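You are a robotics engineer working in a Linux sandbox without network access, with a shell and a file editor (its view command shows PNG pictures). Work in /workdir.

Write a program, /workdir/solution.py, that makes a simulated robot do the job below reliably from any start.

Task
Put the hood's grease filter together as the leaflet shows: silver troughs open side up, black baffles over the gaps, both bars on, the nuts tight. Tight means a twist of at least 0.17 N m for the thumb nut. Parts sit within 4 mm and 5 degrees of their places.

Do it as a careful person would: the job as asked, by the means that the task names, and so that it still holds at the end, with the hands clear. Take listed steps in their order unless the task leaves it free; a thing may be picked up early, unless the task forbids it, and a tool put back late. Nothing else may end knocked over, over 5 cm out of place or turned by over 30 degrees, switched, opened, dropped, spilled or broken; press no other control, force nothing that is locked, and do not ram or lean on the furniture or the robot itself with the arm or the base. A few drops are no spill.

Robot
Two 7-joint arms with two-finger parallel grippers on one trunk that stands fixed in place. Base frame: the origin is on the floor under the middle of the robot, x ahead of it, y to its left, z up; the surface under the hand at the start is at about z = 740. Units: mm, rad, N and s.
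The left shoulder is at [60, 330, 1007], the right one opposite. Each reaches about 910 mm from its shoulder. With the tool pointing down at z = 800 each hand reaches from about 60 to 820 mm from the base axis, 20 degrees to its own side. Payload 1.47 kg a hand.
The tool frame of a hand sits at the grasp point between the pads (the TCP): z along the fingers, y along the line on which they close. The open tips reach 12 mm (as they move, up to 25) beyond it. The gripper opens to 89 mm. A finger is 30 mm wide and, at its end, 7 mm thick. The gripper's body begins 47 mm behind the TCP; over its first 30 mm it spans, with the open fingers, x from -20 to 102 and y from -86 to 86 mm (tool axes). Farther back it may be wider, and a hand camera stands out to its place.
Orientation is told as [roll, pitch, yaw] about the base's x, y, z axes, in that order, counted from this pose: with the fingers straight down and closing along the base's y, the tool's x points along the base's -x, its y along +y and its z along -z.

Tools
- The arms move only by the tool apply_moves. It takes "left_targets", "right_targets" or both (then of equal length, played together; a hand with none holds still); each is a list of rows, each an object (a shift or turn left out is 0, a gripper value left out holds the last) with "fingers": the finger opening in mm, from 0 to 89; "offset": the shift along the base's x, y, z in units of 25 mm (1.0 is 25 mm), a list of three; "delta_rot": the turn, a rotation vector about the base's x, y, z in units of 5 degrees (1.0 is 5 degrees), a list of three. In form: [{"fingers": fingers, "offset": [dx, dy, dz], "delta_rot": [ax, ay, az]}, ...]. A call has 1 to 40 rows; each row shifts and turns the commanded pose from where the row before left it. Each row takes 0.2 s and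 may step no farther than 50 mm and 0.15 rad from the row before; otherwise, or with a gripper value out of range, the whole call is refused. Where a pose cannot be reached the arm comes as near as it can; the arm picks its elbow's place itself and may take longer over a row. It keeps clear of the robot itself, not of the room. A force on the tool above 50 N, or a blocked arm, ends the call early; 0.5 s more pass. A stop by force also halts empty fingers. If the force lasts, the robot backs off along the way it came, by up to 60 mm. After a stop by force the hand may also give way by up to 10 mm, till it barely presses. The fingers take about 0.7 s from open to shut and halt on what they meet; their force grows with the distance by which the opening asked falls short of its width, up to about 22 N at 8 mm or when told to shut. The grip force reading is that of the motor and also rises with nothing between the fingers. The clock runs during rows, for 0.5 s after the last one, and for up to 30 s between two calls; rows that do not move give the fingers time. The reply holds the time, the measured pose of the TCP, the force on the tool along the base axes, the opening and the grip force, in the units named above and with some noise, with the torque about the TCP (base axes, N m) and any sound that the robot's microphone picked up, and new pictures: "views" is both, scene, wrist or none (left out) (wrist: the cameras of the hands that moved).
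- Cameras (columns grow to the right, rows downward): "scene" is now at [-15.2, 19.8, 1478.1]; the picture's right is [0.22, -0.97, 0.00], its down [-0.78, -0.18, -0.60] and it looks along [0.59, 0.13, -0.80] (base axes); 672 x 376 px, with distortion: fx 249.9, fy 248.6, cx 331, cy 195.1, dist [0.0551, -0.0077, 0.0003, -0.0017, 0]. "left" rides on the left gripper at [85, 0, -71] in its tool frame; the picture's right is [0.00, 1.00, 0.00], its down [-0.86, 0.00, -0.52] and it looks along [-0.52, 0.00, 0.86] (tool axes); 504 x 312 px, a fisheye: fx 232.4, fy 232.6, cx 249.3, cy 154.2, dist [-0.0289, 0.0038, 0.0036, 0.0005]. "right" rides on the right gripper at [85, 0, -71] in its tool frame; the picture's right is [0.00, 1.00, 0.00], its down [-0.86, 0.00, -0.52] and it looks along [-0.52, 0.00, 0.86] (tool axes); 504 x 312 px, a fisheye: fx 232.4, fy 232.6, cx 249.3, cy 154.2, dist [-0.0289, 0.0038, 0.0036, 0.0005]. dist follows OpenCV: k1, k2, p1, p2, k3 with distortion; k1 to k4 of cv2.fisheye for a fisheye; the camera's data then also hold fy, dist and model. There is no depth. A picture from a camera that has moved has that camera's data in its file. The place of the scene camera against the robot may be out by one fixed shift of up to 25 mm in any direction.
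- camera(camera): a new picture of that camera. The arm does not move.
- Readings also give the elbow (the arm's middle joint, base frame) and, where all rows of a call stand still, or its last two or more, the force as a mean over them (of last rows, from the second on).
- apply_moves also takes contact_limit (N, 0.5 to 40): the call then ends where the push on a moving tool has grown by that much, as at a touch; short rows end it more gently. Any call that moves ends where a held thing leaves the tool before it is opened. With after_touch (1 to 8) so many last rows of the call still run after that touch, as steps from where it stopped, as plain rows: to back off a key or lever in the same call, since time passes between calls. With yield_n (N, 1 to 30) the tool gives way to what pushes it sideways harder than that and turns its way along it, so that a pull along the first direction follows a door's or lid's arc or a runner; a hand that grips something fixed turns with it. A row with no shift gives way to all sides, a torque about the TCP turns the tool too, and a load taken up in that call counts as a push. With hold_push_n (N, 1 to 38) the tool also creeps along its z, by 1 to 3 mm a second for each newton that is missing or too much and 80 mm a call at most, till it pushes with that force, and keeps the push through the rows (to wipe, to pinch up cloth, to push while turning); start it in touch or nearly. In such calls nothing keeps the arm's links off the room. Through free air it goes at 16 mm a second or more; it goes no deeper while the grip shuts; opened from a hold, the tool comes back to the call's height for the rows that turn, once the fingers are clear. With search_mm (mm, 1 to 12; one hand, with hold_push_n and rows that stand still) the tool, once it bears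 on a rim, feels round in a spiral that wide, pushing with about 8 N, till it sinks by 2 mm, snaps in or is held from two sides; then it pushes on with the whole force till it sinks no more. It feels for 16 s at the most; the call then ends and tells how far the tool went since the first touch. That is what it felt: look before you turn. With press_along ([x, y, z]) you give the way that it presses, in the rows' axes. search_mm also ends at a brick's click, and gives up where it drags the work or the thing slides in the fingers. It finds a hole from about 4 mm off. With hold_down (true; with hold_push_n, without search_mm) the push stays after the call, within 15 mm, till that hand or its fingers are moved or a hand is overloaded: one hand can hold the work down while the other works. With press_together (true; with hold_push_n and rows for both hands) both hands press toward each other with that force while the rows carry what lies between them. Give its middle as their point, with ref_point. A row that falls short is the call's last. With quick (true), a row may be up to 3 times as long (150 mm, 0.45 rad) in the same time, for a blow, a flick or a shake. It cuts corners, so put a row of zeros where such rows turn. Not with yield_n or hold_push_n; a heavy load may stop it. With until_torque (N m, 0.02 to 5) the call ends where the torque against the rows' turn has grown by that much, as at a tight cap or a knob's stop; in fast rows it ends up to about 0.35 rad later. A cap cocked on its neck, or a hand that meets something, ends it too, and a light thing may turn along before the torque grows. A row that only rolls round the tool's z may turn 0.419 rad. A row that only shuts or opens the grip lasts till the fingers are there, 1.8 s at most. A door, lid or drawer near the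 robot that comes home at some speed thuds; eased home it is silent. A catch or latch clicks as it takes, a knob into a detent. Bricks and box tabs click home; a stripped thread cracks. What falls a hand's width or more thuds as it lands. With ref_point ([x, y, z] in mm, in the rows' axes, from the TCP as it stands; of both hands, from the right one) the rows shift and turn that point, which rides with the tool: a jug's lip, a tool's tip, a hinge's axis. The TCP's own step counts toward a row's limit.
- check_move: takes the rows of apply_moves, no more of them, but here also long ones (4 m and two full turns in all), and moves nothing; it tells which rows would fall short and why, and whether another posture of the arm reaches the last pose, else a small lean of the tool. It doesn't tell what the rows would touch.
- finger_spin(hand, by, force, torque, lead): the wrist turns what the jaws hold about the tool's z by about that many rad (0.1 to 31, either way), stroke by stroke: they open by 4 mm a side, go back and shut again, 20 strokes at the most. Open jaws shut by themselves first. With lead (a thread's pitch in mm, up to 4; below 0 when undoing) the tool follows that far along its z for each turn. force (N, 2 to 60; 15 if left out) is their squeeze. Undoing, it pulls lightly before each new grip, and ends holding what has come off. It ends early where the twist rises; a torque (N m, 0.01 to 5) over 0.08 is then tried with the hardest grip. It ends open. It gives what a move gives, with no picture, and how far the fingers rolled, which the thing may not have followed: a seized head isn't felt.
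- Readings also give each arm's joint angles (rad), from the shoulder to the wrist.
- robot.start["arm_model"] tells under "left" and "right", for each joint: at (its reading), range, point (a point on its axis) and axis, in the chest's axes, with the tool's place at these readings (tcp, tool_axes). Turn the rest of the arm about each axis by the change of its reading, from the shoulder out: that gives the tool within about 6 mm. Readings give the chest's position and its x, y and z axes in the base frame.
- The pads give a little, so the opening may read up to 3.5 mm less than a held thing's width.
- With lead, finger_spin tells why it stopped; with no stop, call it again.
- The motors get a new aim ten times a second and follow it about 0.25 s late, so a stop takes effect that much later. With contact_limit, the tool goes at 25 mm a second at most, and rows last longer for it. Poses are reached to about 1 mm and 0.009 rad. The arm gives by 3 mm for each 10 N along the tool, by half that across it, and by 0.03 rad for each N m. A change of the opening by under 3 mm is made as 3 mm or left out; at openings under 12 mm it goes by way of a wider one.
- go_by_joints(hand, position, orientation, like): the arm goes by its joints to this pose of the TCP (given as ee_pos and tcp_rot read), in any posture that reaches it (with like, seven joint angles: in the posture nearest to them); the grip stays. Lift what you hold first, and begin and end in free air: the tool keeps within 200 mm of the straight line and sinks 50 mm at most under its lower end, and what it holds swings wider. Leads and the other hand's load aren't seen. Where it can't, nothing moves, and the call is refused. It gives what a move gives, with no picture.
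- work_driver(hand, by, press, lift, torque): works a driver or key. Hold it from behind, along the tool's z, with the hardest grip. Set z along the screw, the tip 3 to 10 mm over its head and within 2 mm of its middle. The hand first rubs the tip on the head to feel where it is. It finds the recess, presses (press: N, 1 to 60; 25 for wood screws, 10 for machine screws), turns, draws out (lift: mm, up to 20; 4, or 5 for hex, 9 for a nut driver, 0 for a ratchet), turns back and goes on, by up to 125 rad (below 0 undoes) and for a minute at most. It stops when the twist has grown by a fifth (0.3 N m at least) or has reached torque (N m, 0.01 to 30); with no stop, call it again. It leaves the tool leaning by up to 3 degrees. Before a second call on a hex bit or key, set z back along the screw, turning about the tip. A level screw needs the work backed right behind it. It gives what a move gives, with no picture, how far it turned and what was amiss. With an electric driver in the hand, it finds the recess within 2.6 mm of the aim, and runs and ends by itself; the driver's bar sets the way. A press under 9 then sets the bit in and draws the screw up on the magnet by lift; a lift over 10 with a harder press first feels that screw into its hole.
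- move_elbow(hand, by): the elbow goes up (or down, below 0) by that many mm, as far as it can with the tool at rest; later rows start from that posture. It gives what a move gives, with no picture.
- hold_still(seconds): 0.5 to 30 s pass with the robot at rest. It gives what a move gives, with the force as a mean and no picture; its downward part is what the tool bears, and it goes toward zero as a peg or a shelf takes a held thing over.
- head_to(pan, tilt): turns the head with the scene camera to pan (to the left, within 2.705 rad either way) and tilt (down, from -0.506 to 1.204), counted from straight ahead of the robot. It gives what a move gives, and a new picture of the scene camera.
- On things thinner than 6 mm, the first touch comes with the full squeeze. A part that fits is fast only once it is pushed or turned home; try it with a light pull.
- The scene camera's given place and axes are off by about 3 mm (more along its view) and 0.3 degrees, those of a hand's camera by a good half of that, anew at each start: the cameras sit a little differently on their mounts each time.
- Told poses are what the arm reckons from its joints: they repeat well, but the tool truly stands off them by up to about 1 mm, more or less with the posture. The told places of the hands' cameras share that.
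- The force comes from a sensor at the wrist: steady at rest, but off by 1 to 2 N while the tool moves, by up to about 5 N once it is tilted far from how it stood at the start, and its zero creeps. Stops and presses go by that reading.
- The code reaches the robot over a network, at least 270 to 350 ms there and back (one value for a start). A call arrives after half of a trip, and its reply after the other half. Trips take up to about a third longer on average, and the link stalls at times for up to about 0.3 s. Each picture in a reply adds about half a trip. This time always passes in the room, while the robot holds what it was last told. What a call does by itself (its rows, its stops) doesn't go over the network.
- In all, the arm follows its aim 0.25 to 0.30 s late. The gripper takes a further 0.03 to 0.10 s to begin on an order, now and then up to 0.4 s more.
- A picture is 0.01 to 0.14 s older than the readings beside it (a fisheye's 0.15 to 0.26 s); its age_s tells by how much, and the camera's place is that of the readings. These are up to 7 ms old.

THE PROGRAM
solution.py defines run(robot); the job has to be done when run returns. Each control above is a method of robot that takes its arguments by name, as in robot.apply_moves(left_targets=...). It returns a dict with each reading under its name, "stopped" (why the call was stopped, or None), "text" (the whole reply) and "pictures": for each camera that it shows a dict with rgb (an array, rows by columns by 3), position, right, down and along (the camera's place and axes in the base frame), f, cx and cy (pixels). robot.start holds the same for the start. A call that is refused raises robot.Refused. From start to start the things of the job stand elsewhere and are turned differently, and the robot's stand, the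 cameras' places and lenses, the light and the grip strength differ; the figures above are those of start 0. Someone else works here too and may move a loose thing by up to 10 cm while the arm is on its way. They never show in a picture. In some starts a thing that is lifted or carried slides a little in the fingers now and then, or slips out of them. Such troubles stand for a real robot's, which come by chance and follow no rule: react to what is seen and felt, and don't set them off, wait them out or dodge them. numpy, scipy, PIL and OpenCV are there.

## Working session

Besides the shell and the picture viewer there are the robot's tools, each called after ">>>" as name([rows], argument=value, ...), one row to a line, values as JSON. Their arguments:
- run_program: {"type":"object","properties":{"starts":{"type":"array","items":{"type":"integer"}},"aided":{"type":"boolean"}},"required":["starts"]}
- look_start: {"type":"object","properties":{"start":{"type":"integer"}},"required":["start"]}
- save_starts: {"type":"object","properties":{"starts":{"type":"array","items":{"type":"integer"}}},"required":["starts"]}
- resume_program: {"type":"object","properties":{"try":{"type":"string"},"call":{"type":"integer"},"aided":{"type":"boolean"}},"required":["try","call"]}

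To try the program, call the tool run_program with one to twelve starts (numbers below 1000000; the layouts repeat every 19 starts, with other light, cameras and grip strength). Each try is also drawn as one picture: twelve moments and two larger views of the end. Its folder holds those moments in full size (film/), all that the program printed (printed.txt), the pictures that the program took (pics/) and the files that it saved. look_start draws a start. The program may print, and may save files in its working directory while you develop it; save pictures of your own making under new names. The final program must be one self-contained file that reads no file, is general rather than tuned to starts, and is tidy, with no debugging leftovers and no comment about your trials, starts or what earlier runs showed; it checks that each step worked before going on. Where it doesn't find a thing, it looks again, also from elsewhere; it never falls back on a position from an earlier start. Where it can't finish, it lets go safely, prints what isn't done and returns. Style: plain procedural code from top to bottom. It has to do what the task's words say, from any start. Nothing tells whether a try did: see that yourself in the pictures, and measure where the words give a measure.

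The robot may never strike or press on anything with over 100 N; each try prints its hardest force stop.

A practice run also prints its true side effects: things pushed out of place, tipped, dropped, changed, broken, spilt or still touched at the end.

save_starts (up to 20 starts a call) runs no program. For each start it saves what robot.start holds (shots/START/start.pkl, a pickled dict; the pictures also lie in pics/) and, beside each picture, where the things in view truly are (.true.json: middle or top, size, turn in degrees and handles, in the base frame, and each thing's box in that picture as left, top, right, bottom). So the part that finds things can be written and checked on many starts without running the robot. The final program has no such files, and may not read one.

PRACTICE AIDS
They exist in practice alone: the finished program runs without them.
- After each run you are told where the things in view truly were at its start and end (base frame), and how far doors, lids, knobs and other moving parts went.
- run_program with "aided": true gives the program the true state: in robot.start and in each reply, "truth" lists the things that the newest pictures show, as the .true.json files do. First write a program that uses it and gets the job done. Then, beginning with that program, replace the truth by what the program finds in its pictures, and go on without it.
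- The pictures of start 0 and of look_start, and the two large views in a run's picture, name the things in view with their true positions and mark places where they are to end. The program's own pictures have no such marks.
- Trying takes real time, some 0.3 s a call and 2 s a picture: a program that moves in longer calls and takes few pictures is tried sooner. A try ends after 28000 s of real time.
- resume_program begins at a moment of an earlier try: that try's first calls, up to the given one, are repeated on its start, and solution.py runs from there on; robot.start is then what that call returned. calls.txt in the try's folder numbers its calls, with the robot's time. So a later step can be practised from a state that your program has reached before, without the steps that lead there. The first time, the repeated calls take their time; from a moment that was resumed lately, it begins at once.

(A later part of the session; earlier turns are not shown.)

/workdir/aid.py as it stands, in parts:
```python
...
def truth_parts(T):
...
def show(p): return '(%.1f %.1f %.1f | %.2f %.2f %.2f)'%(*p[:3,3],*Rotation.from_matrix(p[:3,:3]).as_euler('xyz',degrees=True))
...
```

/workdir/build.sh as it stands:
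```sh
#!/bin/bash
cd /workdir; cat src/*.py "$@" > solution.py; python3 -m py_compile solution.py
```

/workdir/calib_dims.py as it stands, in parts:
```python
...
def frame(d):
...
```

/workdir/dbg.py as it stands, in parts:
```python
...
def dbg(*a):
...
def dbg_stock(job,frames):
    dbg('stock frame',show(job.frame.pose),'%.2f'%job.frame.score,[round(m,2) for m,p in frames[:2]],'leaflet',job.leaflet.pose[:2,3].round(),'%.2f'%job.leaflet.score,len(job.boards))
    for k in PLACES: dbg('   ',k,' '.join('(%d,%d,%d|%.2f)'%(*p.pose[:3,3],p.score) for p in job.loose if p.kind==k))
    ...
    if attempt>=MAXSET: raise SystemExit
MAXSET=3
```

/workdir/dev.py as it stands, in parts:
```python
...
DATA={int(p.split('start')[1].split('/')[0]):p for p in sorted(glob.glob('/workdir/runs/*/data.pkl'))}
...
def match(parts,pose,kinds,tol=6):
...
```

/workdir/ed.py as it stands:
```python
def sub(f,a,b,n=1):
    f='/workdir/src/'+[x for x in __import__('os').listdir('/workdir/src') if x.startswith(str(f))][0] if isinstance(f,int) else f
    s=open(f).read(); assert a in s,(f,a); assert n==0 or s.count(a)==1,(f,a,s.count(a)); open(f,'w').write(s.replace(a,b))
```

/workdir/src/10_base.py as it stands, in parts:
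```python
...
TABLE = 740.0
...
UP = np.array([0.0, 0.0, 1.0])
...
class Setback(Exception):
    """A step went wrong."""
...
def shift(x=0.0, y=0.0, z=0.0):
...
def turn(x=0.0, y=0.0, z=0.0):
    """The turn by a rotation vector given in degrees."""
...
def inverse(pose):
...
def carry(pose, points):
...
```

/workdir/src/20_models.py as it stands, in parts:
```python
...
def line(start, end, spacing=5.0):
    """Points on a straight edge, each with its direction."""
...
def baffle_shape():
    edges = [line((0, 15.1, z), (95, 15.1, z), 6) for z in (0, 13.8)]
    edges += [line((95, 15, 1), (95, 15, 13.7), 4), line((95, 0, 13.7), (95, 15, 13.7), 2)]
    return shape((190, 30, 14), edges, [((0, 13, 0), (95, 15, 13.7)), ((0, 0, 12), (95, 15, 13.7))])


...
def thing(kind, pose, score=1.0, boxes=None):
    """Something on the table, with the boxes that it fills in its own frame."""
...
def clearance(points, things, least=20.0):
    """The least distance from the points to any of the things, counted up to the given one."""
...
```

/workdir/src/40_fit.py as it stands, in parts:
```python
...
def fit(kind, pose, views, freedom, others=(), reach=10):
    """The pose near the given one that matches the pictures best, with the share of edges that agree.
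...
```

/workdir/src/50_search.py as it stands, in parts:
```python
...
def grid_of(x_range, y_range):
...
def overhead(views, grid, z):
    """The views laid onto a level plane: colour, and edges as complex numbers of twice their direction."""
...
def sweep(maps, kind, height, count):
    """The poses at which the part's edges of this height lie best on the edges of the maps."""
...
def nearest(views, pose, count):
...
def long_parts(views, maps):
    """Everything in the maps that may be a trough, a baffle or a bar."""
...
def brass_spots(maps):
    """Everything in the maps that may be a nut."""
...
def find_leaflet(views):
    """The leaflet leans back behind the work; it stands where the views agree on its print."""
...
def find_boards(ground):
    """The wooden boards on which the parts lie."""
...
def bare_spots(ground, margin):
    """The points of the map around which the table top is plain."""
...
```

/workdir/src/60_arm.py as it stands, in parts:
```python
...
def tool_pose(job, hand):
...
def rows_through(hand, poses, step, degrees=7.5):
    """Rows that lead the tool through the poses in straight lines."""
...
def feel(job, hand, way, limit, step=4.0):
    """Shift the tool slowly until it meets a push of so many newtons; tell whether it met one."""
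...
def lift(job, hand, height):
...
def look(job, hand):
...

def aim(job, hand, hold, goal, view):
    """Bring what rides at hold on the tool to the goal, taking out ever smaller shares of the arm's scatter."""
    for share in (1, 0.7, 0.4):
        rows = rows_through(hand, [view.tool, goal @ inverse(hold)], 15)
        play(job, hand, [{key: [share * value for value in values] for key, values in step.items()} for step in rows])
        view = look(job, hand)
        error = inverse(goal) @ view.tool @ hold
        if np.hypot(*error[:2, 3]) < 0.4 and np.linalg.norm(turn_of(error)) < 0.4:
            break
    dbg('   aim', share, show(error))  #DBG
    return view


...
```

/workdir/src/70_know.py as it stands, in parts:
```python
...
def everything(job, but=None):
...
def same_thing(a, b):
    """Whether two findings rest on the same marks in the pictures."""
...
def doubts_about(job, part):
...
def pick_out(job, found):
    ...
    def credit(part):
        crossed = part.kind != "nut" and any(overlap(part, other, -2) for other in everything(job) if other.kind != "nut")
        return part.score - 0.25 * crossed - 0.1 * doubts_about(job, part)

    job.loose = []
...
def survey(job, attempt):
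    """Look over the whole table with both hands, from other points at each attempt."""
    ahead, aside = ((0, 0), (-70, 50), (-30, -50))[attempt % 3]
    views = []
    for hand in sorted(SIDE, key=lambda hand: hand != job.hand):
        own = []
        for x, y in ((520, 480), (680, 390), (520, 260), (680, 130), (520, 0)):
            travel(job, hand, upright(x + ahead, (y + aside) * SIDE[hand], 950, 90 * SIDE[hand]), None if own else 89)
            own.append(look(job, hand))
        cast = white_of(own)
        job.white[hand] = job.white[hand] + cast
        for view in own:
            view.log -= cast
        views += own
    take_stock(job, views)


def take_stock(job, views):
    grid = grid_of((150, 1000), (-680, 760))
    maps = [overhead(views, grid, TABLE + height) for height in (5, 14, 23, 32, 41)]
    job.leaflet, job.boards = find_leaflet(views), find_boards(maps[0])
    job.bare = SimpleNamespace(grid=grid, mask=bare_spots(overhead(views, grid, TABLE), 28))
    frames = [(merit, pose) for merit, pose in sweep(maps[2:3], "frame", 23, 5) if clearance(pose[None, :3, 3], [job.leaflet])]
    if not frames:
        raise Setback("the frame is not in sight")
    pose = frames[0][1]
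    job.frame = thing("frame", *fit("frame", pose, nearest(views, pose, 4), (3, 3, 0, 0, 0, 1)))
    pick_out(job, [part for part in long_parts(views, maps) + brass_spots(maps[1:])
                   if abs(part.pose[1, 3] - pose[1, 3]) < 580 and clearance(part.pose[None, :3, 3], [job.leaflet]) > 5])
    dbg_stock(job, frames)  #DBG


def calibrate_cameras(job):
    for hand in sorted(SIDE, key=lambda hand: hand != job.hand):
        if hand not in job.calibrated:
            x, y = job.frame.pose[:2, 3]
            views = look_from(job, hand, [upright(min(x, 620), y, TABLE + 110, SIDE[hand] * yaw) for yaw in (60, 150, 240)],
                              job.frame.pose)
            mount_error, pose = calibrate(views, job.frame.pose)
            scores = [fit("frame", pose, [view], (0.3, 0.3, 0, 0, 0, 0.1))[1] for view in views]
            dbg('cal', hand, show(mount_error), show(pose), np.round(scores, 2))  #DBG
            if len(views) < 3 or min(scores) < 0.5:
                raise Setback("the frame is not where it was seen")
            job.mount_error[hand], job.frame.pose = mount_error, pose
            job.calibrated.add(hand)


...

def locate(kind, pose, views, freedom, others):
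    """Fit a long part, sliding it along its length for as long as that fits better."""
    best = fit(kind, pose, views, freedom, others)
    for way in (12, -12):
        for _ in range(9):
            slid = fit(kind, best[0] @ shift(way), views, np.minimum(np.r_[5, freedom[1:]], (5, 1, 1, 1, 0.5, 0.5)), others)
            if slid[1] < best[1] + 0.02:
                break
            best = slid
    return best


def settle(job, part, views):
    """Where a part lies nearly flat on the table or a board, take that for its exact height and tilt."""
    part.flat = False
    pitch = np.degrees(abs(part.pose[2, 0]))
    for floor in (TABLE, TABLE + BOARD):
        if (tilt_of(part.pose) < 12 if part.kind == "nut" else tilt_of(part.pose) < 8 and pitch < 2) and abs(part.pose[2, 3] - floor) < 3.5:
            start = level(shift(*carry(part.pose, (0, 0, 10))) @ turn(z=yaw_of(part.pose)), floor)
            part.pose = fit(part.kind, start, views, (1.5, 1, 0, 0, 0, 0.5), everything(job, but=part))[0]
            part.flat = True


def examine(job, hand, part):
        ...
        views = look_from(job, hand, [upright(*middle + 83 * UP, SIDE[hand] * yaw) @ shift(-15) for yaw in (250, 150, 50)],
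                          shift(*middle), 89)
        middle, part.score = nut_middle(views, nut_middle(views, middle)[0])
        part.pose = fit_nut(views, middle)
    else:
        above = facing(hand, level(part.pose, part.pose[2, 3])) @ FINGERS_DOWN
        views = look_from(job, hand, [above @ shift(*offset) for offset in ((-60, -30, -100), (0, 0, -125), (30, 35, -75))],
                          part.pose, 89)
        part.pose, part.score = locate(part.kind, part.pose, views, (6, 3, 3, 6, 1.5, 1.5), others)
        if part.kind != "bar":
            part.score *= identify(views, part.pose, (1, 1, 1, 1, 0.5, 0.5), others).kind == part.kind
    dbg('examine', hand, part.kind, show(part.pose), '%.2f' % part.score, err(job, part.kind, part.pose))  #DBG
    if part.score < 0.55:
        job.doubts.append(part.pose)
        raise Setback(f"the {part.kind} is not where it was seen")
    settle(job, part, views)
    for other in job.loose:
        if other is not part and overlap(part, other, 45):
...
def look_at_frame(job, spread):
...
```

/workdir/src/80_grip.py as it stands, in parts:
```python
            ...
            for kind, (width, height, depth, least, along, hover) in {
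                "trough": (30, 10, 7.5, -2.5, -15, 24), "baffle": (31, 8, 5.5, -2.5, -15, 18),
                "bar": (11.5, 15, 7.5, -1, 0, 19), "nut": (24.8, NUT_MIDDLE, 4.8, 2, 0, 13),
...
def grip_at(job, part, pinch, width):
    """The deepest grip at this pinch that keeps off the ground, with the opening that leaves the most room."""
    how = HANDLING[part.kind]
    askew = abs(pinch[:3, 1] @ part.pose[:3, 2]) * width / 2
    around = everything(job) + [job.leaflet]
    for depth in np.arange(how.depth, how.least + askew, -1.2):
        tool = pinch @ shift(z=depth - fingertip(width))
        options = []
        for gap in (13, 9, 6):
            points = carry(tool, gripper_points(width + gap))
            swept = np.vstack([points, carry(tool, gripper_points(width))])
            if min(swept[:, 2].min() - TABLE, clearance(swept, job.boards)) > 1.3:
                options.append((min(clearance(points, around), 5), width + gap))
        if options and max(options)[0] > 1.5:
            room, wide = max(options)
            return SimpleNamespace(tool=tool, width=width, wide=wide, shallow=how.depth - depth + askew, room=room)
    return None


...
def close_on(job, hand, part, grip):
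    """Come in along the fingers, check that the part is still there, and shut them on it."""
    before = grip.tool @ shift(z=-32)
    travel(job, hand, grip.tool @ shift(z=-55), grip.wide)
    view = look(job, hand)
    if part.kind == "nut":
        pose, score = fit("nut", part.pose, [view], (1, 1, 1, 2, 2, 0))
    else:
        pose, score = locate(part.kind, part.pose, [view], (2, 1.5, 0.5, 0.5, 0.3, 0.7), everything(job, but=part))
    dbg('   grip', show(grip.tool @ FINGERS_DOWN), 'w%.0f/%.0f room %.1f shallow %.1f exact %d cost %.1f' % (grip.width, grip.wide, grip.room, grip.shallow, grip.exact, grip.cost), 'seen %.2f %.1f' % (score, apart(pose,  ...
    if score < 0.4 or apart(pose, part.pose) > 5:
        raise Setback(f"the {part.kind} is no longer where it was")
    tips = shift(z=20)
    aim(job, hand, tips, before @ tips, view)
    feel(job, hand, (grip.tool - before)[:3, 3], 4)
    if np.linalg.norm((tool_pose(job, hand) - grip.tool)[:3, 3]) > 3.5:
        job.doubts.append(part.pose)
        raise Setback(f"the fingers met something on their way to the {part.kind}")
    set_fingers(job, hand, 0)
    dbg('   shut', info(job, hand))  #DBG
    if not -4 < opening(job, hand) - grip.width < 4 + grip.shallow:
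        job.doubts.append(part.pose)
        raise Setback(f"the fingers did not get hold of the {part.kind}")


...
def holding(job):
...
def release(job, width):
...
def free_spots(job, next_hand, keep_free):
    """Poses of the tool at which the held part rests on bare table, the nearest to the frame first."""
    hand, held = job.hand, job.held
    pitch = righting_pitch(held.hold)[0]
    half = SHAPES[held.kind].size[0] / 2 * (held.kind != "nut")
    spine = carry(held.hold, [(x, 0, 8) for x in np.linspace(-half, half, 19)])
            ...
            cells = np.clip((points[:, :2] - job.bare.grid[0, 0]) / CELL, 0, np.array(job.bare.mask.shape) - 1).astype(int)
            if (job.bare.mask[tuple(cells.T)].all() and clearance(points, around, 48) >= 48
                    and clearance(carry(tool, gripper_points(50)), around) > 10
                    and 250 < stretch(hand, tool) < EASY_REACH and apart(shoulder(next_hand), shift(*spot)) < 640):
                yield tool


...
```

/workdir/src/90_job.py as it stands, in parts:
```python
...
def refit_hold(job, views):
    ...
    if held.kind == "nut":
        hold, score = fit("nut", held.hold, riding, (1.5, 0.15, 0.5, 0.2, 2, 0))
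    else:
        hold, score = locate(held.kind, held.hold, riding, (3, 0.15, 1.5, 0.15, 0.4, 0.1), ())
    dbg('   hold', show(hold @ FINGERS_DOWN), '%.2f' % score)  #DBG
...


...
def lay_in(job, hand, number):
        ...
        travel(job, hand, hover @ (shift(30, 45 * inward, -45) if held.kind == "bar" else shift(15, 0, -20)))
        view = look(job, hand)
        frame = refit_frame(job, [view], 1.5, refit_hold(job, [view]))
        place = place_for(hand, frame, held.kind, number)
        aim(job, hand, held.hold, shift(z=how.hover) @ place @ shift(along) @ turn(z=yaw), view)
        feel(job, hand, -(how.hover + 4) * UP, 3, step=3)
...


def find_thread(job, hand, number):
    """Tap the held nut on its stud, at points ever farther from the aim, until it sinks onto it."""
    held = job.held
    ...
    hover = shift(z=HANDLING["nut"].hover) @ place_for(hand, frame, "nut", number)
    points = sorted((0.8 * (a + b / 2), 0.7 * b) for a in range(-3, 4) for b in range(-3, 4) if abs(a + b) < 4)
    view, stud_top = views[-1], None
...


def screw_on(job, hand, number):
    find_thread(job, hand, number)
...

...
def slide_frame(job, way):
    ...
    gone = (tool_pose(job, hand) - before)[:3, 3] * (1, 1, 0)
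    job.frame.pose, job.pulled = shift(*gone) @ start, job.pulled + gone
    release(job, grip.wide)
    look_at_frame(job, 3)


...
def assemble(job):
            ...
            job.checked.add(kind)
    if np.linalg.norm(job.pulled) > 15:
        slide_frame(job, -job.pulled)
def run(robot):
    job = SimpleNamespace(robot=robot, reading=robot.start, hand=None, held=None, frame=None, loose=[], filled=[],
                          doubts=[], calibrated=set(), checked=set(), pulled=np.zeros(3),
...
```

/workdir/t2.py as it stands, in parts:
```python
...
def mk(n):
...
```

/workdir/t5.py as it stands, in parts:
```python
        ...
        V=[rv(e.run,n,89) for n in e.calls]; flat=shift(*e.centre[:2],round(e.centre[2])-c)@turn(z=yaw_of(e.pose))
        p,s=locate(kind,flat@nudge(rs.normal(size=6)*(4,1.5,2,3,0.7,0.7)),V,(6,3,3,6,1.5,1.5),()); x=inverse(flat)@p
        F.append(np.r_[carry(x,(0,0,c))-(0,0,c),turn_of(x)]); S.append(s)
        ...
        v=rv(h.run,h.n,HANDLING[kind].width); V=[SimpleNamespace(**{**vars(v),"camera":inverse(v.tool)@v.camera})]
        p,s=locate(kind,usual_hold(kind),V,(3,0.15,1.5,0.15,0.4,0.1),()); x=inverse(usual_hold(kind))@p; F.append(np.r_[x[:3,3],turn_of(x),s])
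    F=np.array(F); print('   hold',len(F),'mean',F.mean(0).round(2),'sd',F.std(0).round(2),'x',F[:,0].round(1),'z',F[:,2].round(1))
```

View /workdir/runs/022_start3/film.png

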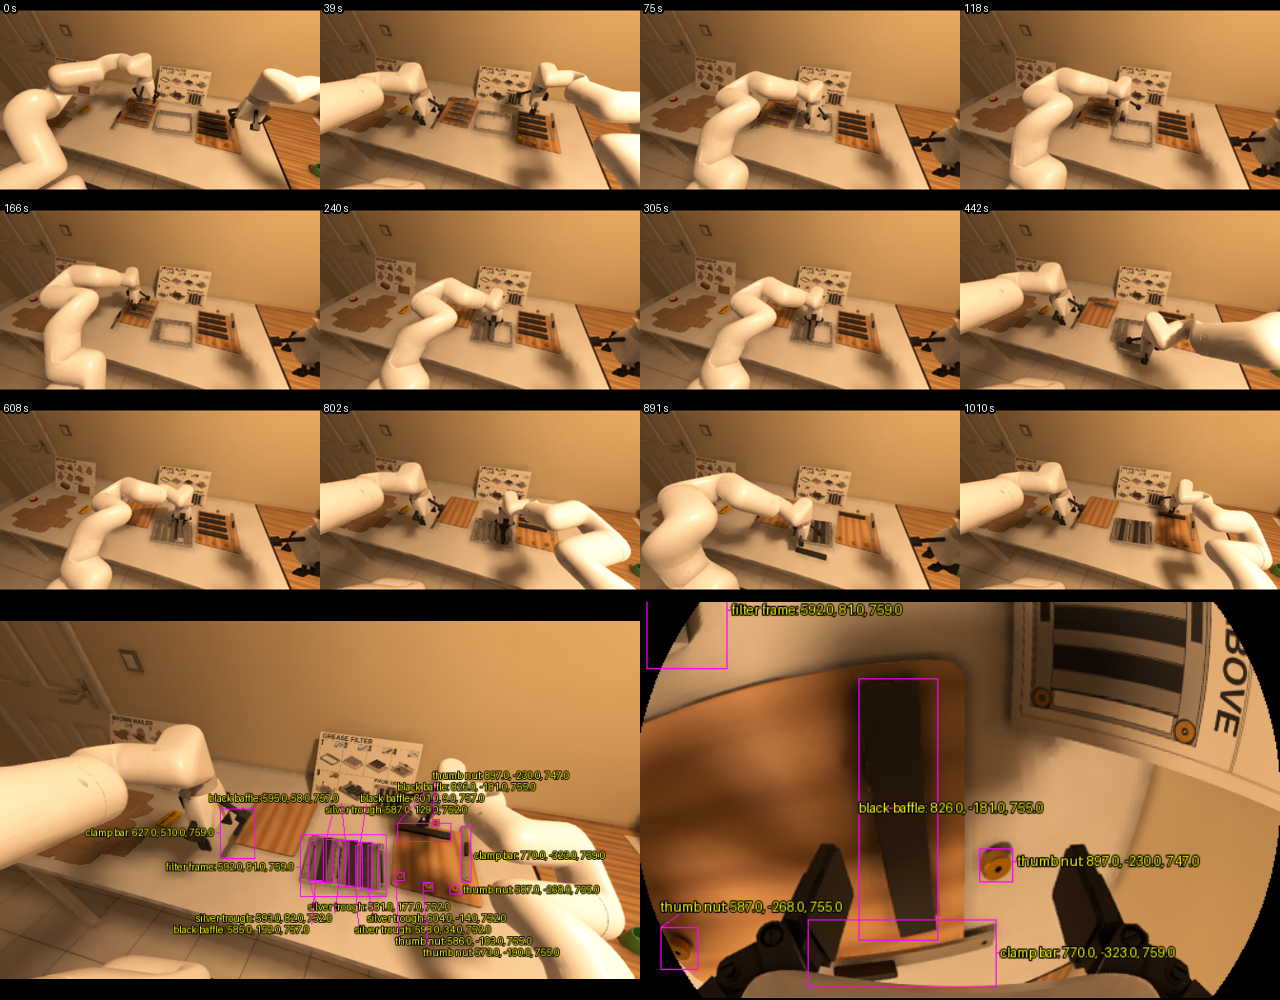

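```bash
cd /workdir && cat > /tmp/e4.py <<'EOF'
from ed import sub
sub(20,'''edges = [line((0, 15.1, z), (95, 15.1, z), 6) for z in (0, 13.8)]''','''edges = [line((0, y, z), (95, y, z), 6) for y, z in ((15.6, 0.3), (15.1, 13.8))]''')
# aim without pictures
sub(60,'def aim(job, hand, hold, goal, view):','def aim(job, hand, hold, goal):')
sub(60,'''        rows = rows_through(hand, [view.tool, goal @ inverse(hold)], 15)''','''        rows = rows_through(hand, [tool_pose(job, hand), goal @ inverse(hold)], 15)''')
sub(60,'''        view = look(job, hand)
        error = inverse(goal) @ view.tool @ hold
''','''        error = inverse(goal) @ tool_pose(job, hand) @ hold
''')
sub(60,'''    dbg('   aim', share, show(error))  #DBG
    return view
''','''    dbg('   aim', share, show(error))  #DBG
''')
sub(80,'aim(job, hand, tips, before @ tips, view)','aim(job, hand, tips, before @ tips)')
sub(90,'@ turn(z=yaw), view)','@ turn(z=yaw))')
# exhaustive slide
sub(70,'''    """Fit a long part, sliding it along its length for as long as that fits better."""
    best = fit(kind, pose, views, freedom, others)
    for way in (12, -12):
        for _ in range(9):
            slid = fit(kind, best[0] @ shift(way), views, np.minimum(np.r_[5, freedom[1:]], (5, 1, 1, 1, 0.5, 0.5)), others)
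            if slid[1] < best[1] + 0.02:
                break
            best = slid
    return best
''','''    """Fit a long part, also at points up to span along its length, where its sides look just the same."""
    first = fit(kind, pose, views, freedom, others)
    freedom = np.minimum(np.r_[5, freedom[1:]], (5, 1, 1, 1, 0.5, 0.5))
    slid = max((fit(kind, first[0] @ shift(way), views, freedom, others) for way in range(-span, span + 1, 12)),
               key=lambda result: result[1])
    return slid if slid[1] > first[1] + 0.03 else first
''')
sub(70,'def locate(kind, pose, views, freedom, others):','def locate(kind, pose, views, freedom, others, span):')
sub(70,'''        part.pose, part.score = locate(part.kind, part.pose, views, (6, 3, 3, 6, 1.5, 1.5), others)
''','''        starts = [part.pose @ shift(z=8) @ turn(x=roll) @ shift(z=-8) for roll in (0, 18, -18)]
        pose = max((fit(part.kind, start, views, (6, 3, 3, 6, 1.5, 1.5), others) for start in starts), key=lambda result: result[1])[0]
        part.pose, part.score = locate(part.kind, pose, views, (3, 1, 1, 3, 0.7, 0.7), others, 96)
''')
sub(80,'everything(job, but=part))\n    dbg','everything(job, but=part), 48)\n    dbg')
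sub(90,'(3, 0.15, 1.5, 0.15, 0.4, 0.1), ())','(3, 0.15, 1.5, 0.15, 0.4, 0.1), (), 12)')
# nut hold and taps
sub(90,'(1.5, 0.15, 0.5, 0.2, 2, 0)','(1.5, 0.15, 0.5, 0.2, 0.5, 0)')
s=open('/workdir/src/90_job.py').read()
a=s.index('    points = sorted((0.8'); b=s.index('def screw_on')
s=s[:a]+'''    points = [np.array([0.8 * (a + b / 2), 0.7 * b]) for a in range(-3, 4) for b in range(-3, 4) if abs(a + b) < 4]
    point, stud_top, pull, weight = np.array([3.0, 0]), None, np.zeros(2), 0.2
    while points:
        aim(job, hand, held.hold, hover @ shift(*point))
        touched = feel(job, hand, -10 * UP, 2, step=1.5)
        height = (tool_pose(job, hand) @ held.hold)[2, 3]
        dbg('   tap', np.round(point, 1), '%.1f' % height, touched, job.reading[hand + '_wrist_force'])  #DBG
        if not (touched and holding(job)):
            break
        stud_top = max(stud_top or height, height)
        if stud_top - height > 1.8:
            return
        lift(job, hand, hover[2, 3] - height)
        hint = max(0.0, stud_top - height - 0.4)
        pull, weight = pull + 1.5 * hint * point, weight + hint
        point = points.pop(np.argmin(np.linalg.norm(points - pull / weight, axis=1)))
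    raise Setback("the nut does not find its stud")


'''+s[b:]
s=s.replace('"""Tap the held nut on its stud, at points ever farther from the aim, until it sinks onto it."""','"""Tap the held nut on its stud at point after point, working toward where it dips, until it sinks on."""')
open('/workdir/src/90_job.py','w').write(s)
# far grips
sub(80,'"trough": (30, 10, 7.5, -2.5, -15, 24), "baffle": (31, 8, 5.5, -2.5, -15, 18),','"trough": (30, 10, 7.5, -4, -15, 24), "baffle": (31, 8, 5.5, -4.2, -15, 18),')
sub(80,'np.arange(how.depth, how.least + askew, -1.2)','np.arange(how.depth, how.least + askew, -0.7)')
# leaflet, frame flip
sub(70,'''    job.leaflet, job.boards = find_leaflet(views), find_boards(maps[0])
''','''    job.leaflet = max(filter(None, (job.leaflet, find_leaflet(views))), key=lambda leaflet: leaflet.score)
    job.boards = find_boards(maps[0])
''')
sub(70,'''    pose = frames[0][1]
''','''    pose = frames[0][1]
    if job.frame and pose[:3, 0] @ job.frame.pose[:3, 0] < 0:
        pose = pose @ turn(z=180)
''')
sub(90,'frame=None, loose=[]','frame=None, leaflet=None, loose=[]')
sub(90,'''    job.frame.pose, job.pulled = shift(*gone) @ start, job.pulled + gone
    release(job, grip.wide)
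    look_at_frame(job, 3)
''','''    job.frame.pose = shift(*gone) @ start
    release(job, grip.wide)
    look_at_frame(job, 3)
    job.pulled += (job.frame.pose - start)[:3, 3]
''')
sub(90,'np.linalg.norm(job.pulled) > 15','np.linalg.norm(job.pulled) > 5')
sub('/workdir/t2.py','frame=None,','frame=None,leaflet=None,')
sub('/workdir/t5.py','(6,3,3,6,1.5,1.5),())','(6,3,3,6,1.5,1.5),(),96)')
sub('/workdir/t5.py','0.4,0.1),())','0.4,0.1),(),12)')
EOF
python3 /tmp/e4.py; time python3 t5.py | cut -c1-200
cat > t6.py <<'EOF'
# survey margins: true vs false candidates
exec(open('/workdir/t2.py').read().split("if __name__")[0])
def dbg_stock(*a): pass
_po=pick_out
def pick_out(job,found): job.found=found; _po(job,found)
for n in [int(a) for a in sys.argv[1:]] or DATA:
    job,V,D=mk(n); take_stock(job,V); parts=truth_parts(D['truth'])
    out=[]
    for k in ('trough','baffle','bar','nut'):
        T=[p.score for p in job.loose if p.kind==k and match(parts,p.pose,[k],9)]
        F=[p for p in job.found if p.kind==k and not any(same_thing(p,o) for o in job.loose if match(parts,o.pose,[o.kind],9))]
        f=max(F,key=lambda p:p.score,default=None)
        out.append('%s %d min %.2f false %s'%(k,len(T),min(T,default=0),f and '%.2f(%d,%d,%d)'%(f.score,*f.pose[:3,3])))
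    print(n,' | '.join(out),flush=True)
EOF
time python3 t6.py
```

```text
trough 31 score 0.67 min 0.57 mean [ 0.1 -0.   0.1  1.3 -0.2 -0.1] rms [0.8 0.4 0.5 1.7 0.4 0.2] max [1.6 1.  1.1 3.3 0.7 0.5]
   hold 22 mean [-0.14  0.    0.42  0.02  0.03 -0.04  0.71] sd [0.31 0.12 0.79 0.02 0.16 0.04 0.06] x [-0.6 -0.1 -0.8 -0.   0.5  0.  -0.  -0.1 -0.7 -0.2 -0.2  0.2  0.1  0.4
 -0.3 -0.4  0.1 -0.1 -0.1 -0.5 -0.1 -0.1] z [ 1.   0.7  0.2  1.3  0.9  0.9  0.7  0.7 -0.4 -0.2 -0.  -0.8 -0.9  1.8
  1.4  1.3  1.3  0.7 -0.1  0.  -0.5 -0.8]
baffle 14 score 0.76 min 0.71 mean [-0.1  0.1  0.3 -2.1 -0.1 -0.1] rms [0.7 0.4 0.8 2.7 0.3 0.1] max [1.1 0.9 1.6 7.7 0.4 0.2]
   hold 11 mean [ 0.51  0.08 -0.22 -0.02  0.07 -0.01  0.87] sd [0.5  0.11 0.78 0.02 0.14 0.09 0.04] x [ 0.1 -0.   0.1 -0.1  0.7  0.3  1.2  0.5  0.6  0.6  1.6] z [ 1.3 -1.5 -0.4 -0.6  0.5  0.3 -0.9 -0.
bar 4 score 0.82 min 0.77 mean [-0.4  0.2  0.7 -0.4 -0.3  0. ] rms [0.6 0.7 0.9 0.9 0.4 0. ] max [0.9 0.9 1.6 1.3 0.6 0. ]
   hold 7 mean [ 1.44  0.05 -0.15 -0.01  0.28 -0.02  0.83] sd [0.6  0.08 0.14 0.01 0.12 0.03 0.04] x [2.2 2.2 0.8 0.8 0.7 1.7 1.7] z [-0.2 -0.  -0.3 -0.3 -0.2  0.   0. ]
0 trough 5 min 0.51 false 0.28(615,-61,742) | baffle 4 min 0.83 false None | bar 2 min 0.71 false 0.30(241,209,741) | nut 4 min 0.87 false 0.48(526,-140,771)
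1 trough 5 min 0.65 false -0.07(597,254,749) | baffle 4 min 0.96 false 0.52(196,351,744) | bar 2 min 0.88 false 0.22(465,-48,760) | nut 4 min 0.78 false 0.35(494,-426,744)
10 trough 5 min 0.68 false -0.05(710,-213,739) | baffle 4 min 0.93 false 0.45(229,4,766) | bar 2 min 0.81 false 0.23(600,200,737) | nut 4 min 0.90 false None
11 trough 5 min 0.61 false -0.02(537,303,749) | baffle 4 min 0.96 false 0.59(193,21,743) | bar 2 min 0.80 false 0.00(481,342,744) | nut 4 min 0.88 false None
13 trough 5 min 0.65 false -0.06(520,264,750) | baffle 4 min 0.89 false 0.67(221,-5,762) | bar 2 min 0.82 false 0.00(465,305,743) | nut 4 min 0.79 false None
14 trough 5 min 0.66 false 0.32(741,79,744) | baffle 4 min 0.96 false None | bar 2 min 0.89 false 0.33(245,298,740) | nut 4 min 0.90 false 0.39(510,-140,771)
17 trough 5 min 0.63 false 0.56(725,121,747) | baffle 4 min 0.77 false None | bar 2 min 0.82 false 0.40(241,303,741) | nut 4 min 0.85 false 0.34(508,-140,771)
18 trough 5 min 0.70 false -0.04(644,297,744) | baffle 4 min 0.88 false 0.56(196,-354,743) | bar 2 min 0.88 false 0.27(606,189,739) | nut 3 min 0.90 false 0.90(450,-134,753)
3 trough 5 min 0.45 false 0.29(763,116,746) | baffle 4 min 0.89 false None | bar 2 min 0.63 false 0.00(579,364,740) | nut 3 min 0.90 false 0.90(886,-226,744)
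4 trough 5 min 0.41 false -0.04(625,-230,748) | baffle 4 min 0.93 false 0.50(660,-41,748) | bar 2 min 0.74 false 0.00(478,353,742) | nut 4 min 0.77 false None
8 trough 5 min 0.53 false 0.43(577,130,752) | baffle 4 min 0.95 false 0.50(202,-356,744) | bar 2 min 0.86 false 0.00(779,-266,740) | nut 4 min 0.90 false None
9 trough 5 min 0.68 false -0.03(563,213,747) | baffle 4 min 0.96 false 0.50(198,238,745) | bar 2 min 0.82 false 0.00(444,234,742) | nut 4 min 0.87 false None
real	0m16.118s
user	0m31.069s
sys	0m0.444s

real	1m43.218s
user	2m9.210s
sys	0m1.347s
```

```bash
cd /workdir && cat > /tmp/e5.py <<'EOF'
from ed import sub
sub(20,'((15.6, 0.3), (15.1, 13.8))','((15.2, -0.3), (15.1, 13.8))')
s=open('/workdir/src/70_know.py').read()
a=s.index('def take_stock'); b=s.index('def calibrate_cameras')
s=s[:a]+'''def on_table(job, point):
    """Whether a point lies over the stretch of table in front of the leaflet."""
    x, y = point[:2] - job.leaflet.pose[:2, 3]
    return x > -560 and abs(y) < 600 and clearance(point[None], [job.leaflet]) > 5


def take_stock(job, views):
    grid = grid_of((150, 1000), (-680, 760))
    maps = [overhead(views, grid, TABLE + height) for height in (5, 14, 23, 32, 41)]
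    job.leaflet = max(filter(None, (job.leaflet, find_leaflet(views))), key=lambda leaflet: leaflet.score)
    job.boards = find_boards(maps[0])
    job.bare = SimpleNamespace(grid=grid, mask=bare_spots(overhead(views, grid, TABLE), 28))
    frames = []
    for merit, pose in sweep(maps[2:3], "frame", 23, 6):
        if job.frame and pose[:3, 0] @ job.frame.pose[:3, 0] < 0:
            pose = pose @ turn(z=180)
        if on_table(job, pose[:3, 3]):
            pose, score = fit("frame", pose, nearest(views, pose, 4), (3, 3, 0, 0, 0, 1))
            frames.append(thing("frame", pose, score + merit))
    if not frames:
        raise Setback("the frame is not in sight")
    job.frame = max(frames, key=lambda frame: frame.score)
    pick_out(job, [part for part in long_parts(views, maps) + brass_spots(maps[1:]) if on_table(job, part.pose[:3, 3])])
    dbg_stock(job, frames)  #DBG


'''+s[b:]
open('/workdir/src/70_know.py','w').write(s)
sub(70,'''        return part.score - 0.25 * crossed - 0.1 * doubts_about(job, part)
''','''        sunk = part.kind != "nut" and clearance(carry(part.pose, line((-85, 0, 10), (85, 0, 10))[:, :3]), [job.frame]) == 0
        return part.score - 0.25 * (crossed + sunk) - 0.1 * doubts_about(job, part)
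''')
sub(70,'((0, 0), (-70, 50), (-30, -50))','((0, 0), (25, 45), (-30, -45))')
sub(80,'''            if (job.bare.mask[tuple(cells.T)].all() and clearance(points, around, 48) >= 48
''','''            if (job.bare.mask[tuple(cells.T)].all() and on_table(job, points[9]) and clearance(points, around, 48) >= 48
''')
sub('/workdir/dbg.py',"[round(m,2) for m,p in frames[:2]]","['%.2f'%f.score for f in frames[:3]]")
EOF
python3 /tmp/e5.py; ./build.sh aid.py dbg.py; sed -i 's/^def dbg_stock(\*a): pass/def dbg_stock(job,frames): print("   ",["%.2f"%f.score for f in frames], job.leaflet.pose[:2,3].round(), job.frame.pose[:2,3].round())/' t6.py; python3 t6.py 0 3 4 17 13 | cut -c1-250; sed -i 's/^MAXSET=3/MAXSET=4/' dbg.py; ./build.sh aid.py dbg.py
```

```text
    ['1.04', '0.58', '0.57', '0.63', '0.53', '0.54'] [850. 106.] [612.  88.]
0 trough 5 min 0.51 false 0.28(615,-61,742) | baffle 4 min 0.82 false None | bar 2 min 0.71 false 0.00(521,381,749) | nut 4 min 0.87 false 0.48(526,-140,771)
    ['1.08', '0.63', '0.67', '0.57', '0.61', '0.61'] [900. 110.] [680.  91.]
3 trough 5 min 0.45 false 0.29(763,116,746) | baffle 4 min 0.89 false None | bar 2 min 0.63 false 0.00(579,364,740) | nut 3 min 0.90 false 0.90(886,-226,744)
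    ['1.01', '0.57', '0.58', '0.58', '0.58', '0.59'] [795.  46.] [628.  45.]
4 trough 5 min 0.41 false -0.04(625,-230,748) | baffle 4 min 0.92 false 0.50(660,-41,748) | bar 2 min 0.74 false 0.00(478,353,742) | nut 4 min 0.77 false None
    ['1.23', '0.82', '0.72', '0.65', '0.58', '0.57'] [850. 158.] [639. 141.]
17 trough 5 min 0.63 false 0.56(725,121,747) | baffle 4 min 0.77 false None | bar 2 min 0.82 false 0.00(823,441,745) | nut 4 min 0.85 false 0.34(508,-140,771)
    ['1.12', '0.75', '0.65', '0.67', '0.59', '0.61'] [800.  44.] [616.  25.]
13 trough 5 min 0.65 false -0.06(520,264,750) | baffle 4 min 0.89 false None | bar 2 min 0.82 false 0.00(465,305,743) | nut 4 min 0.79 false None
```

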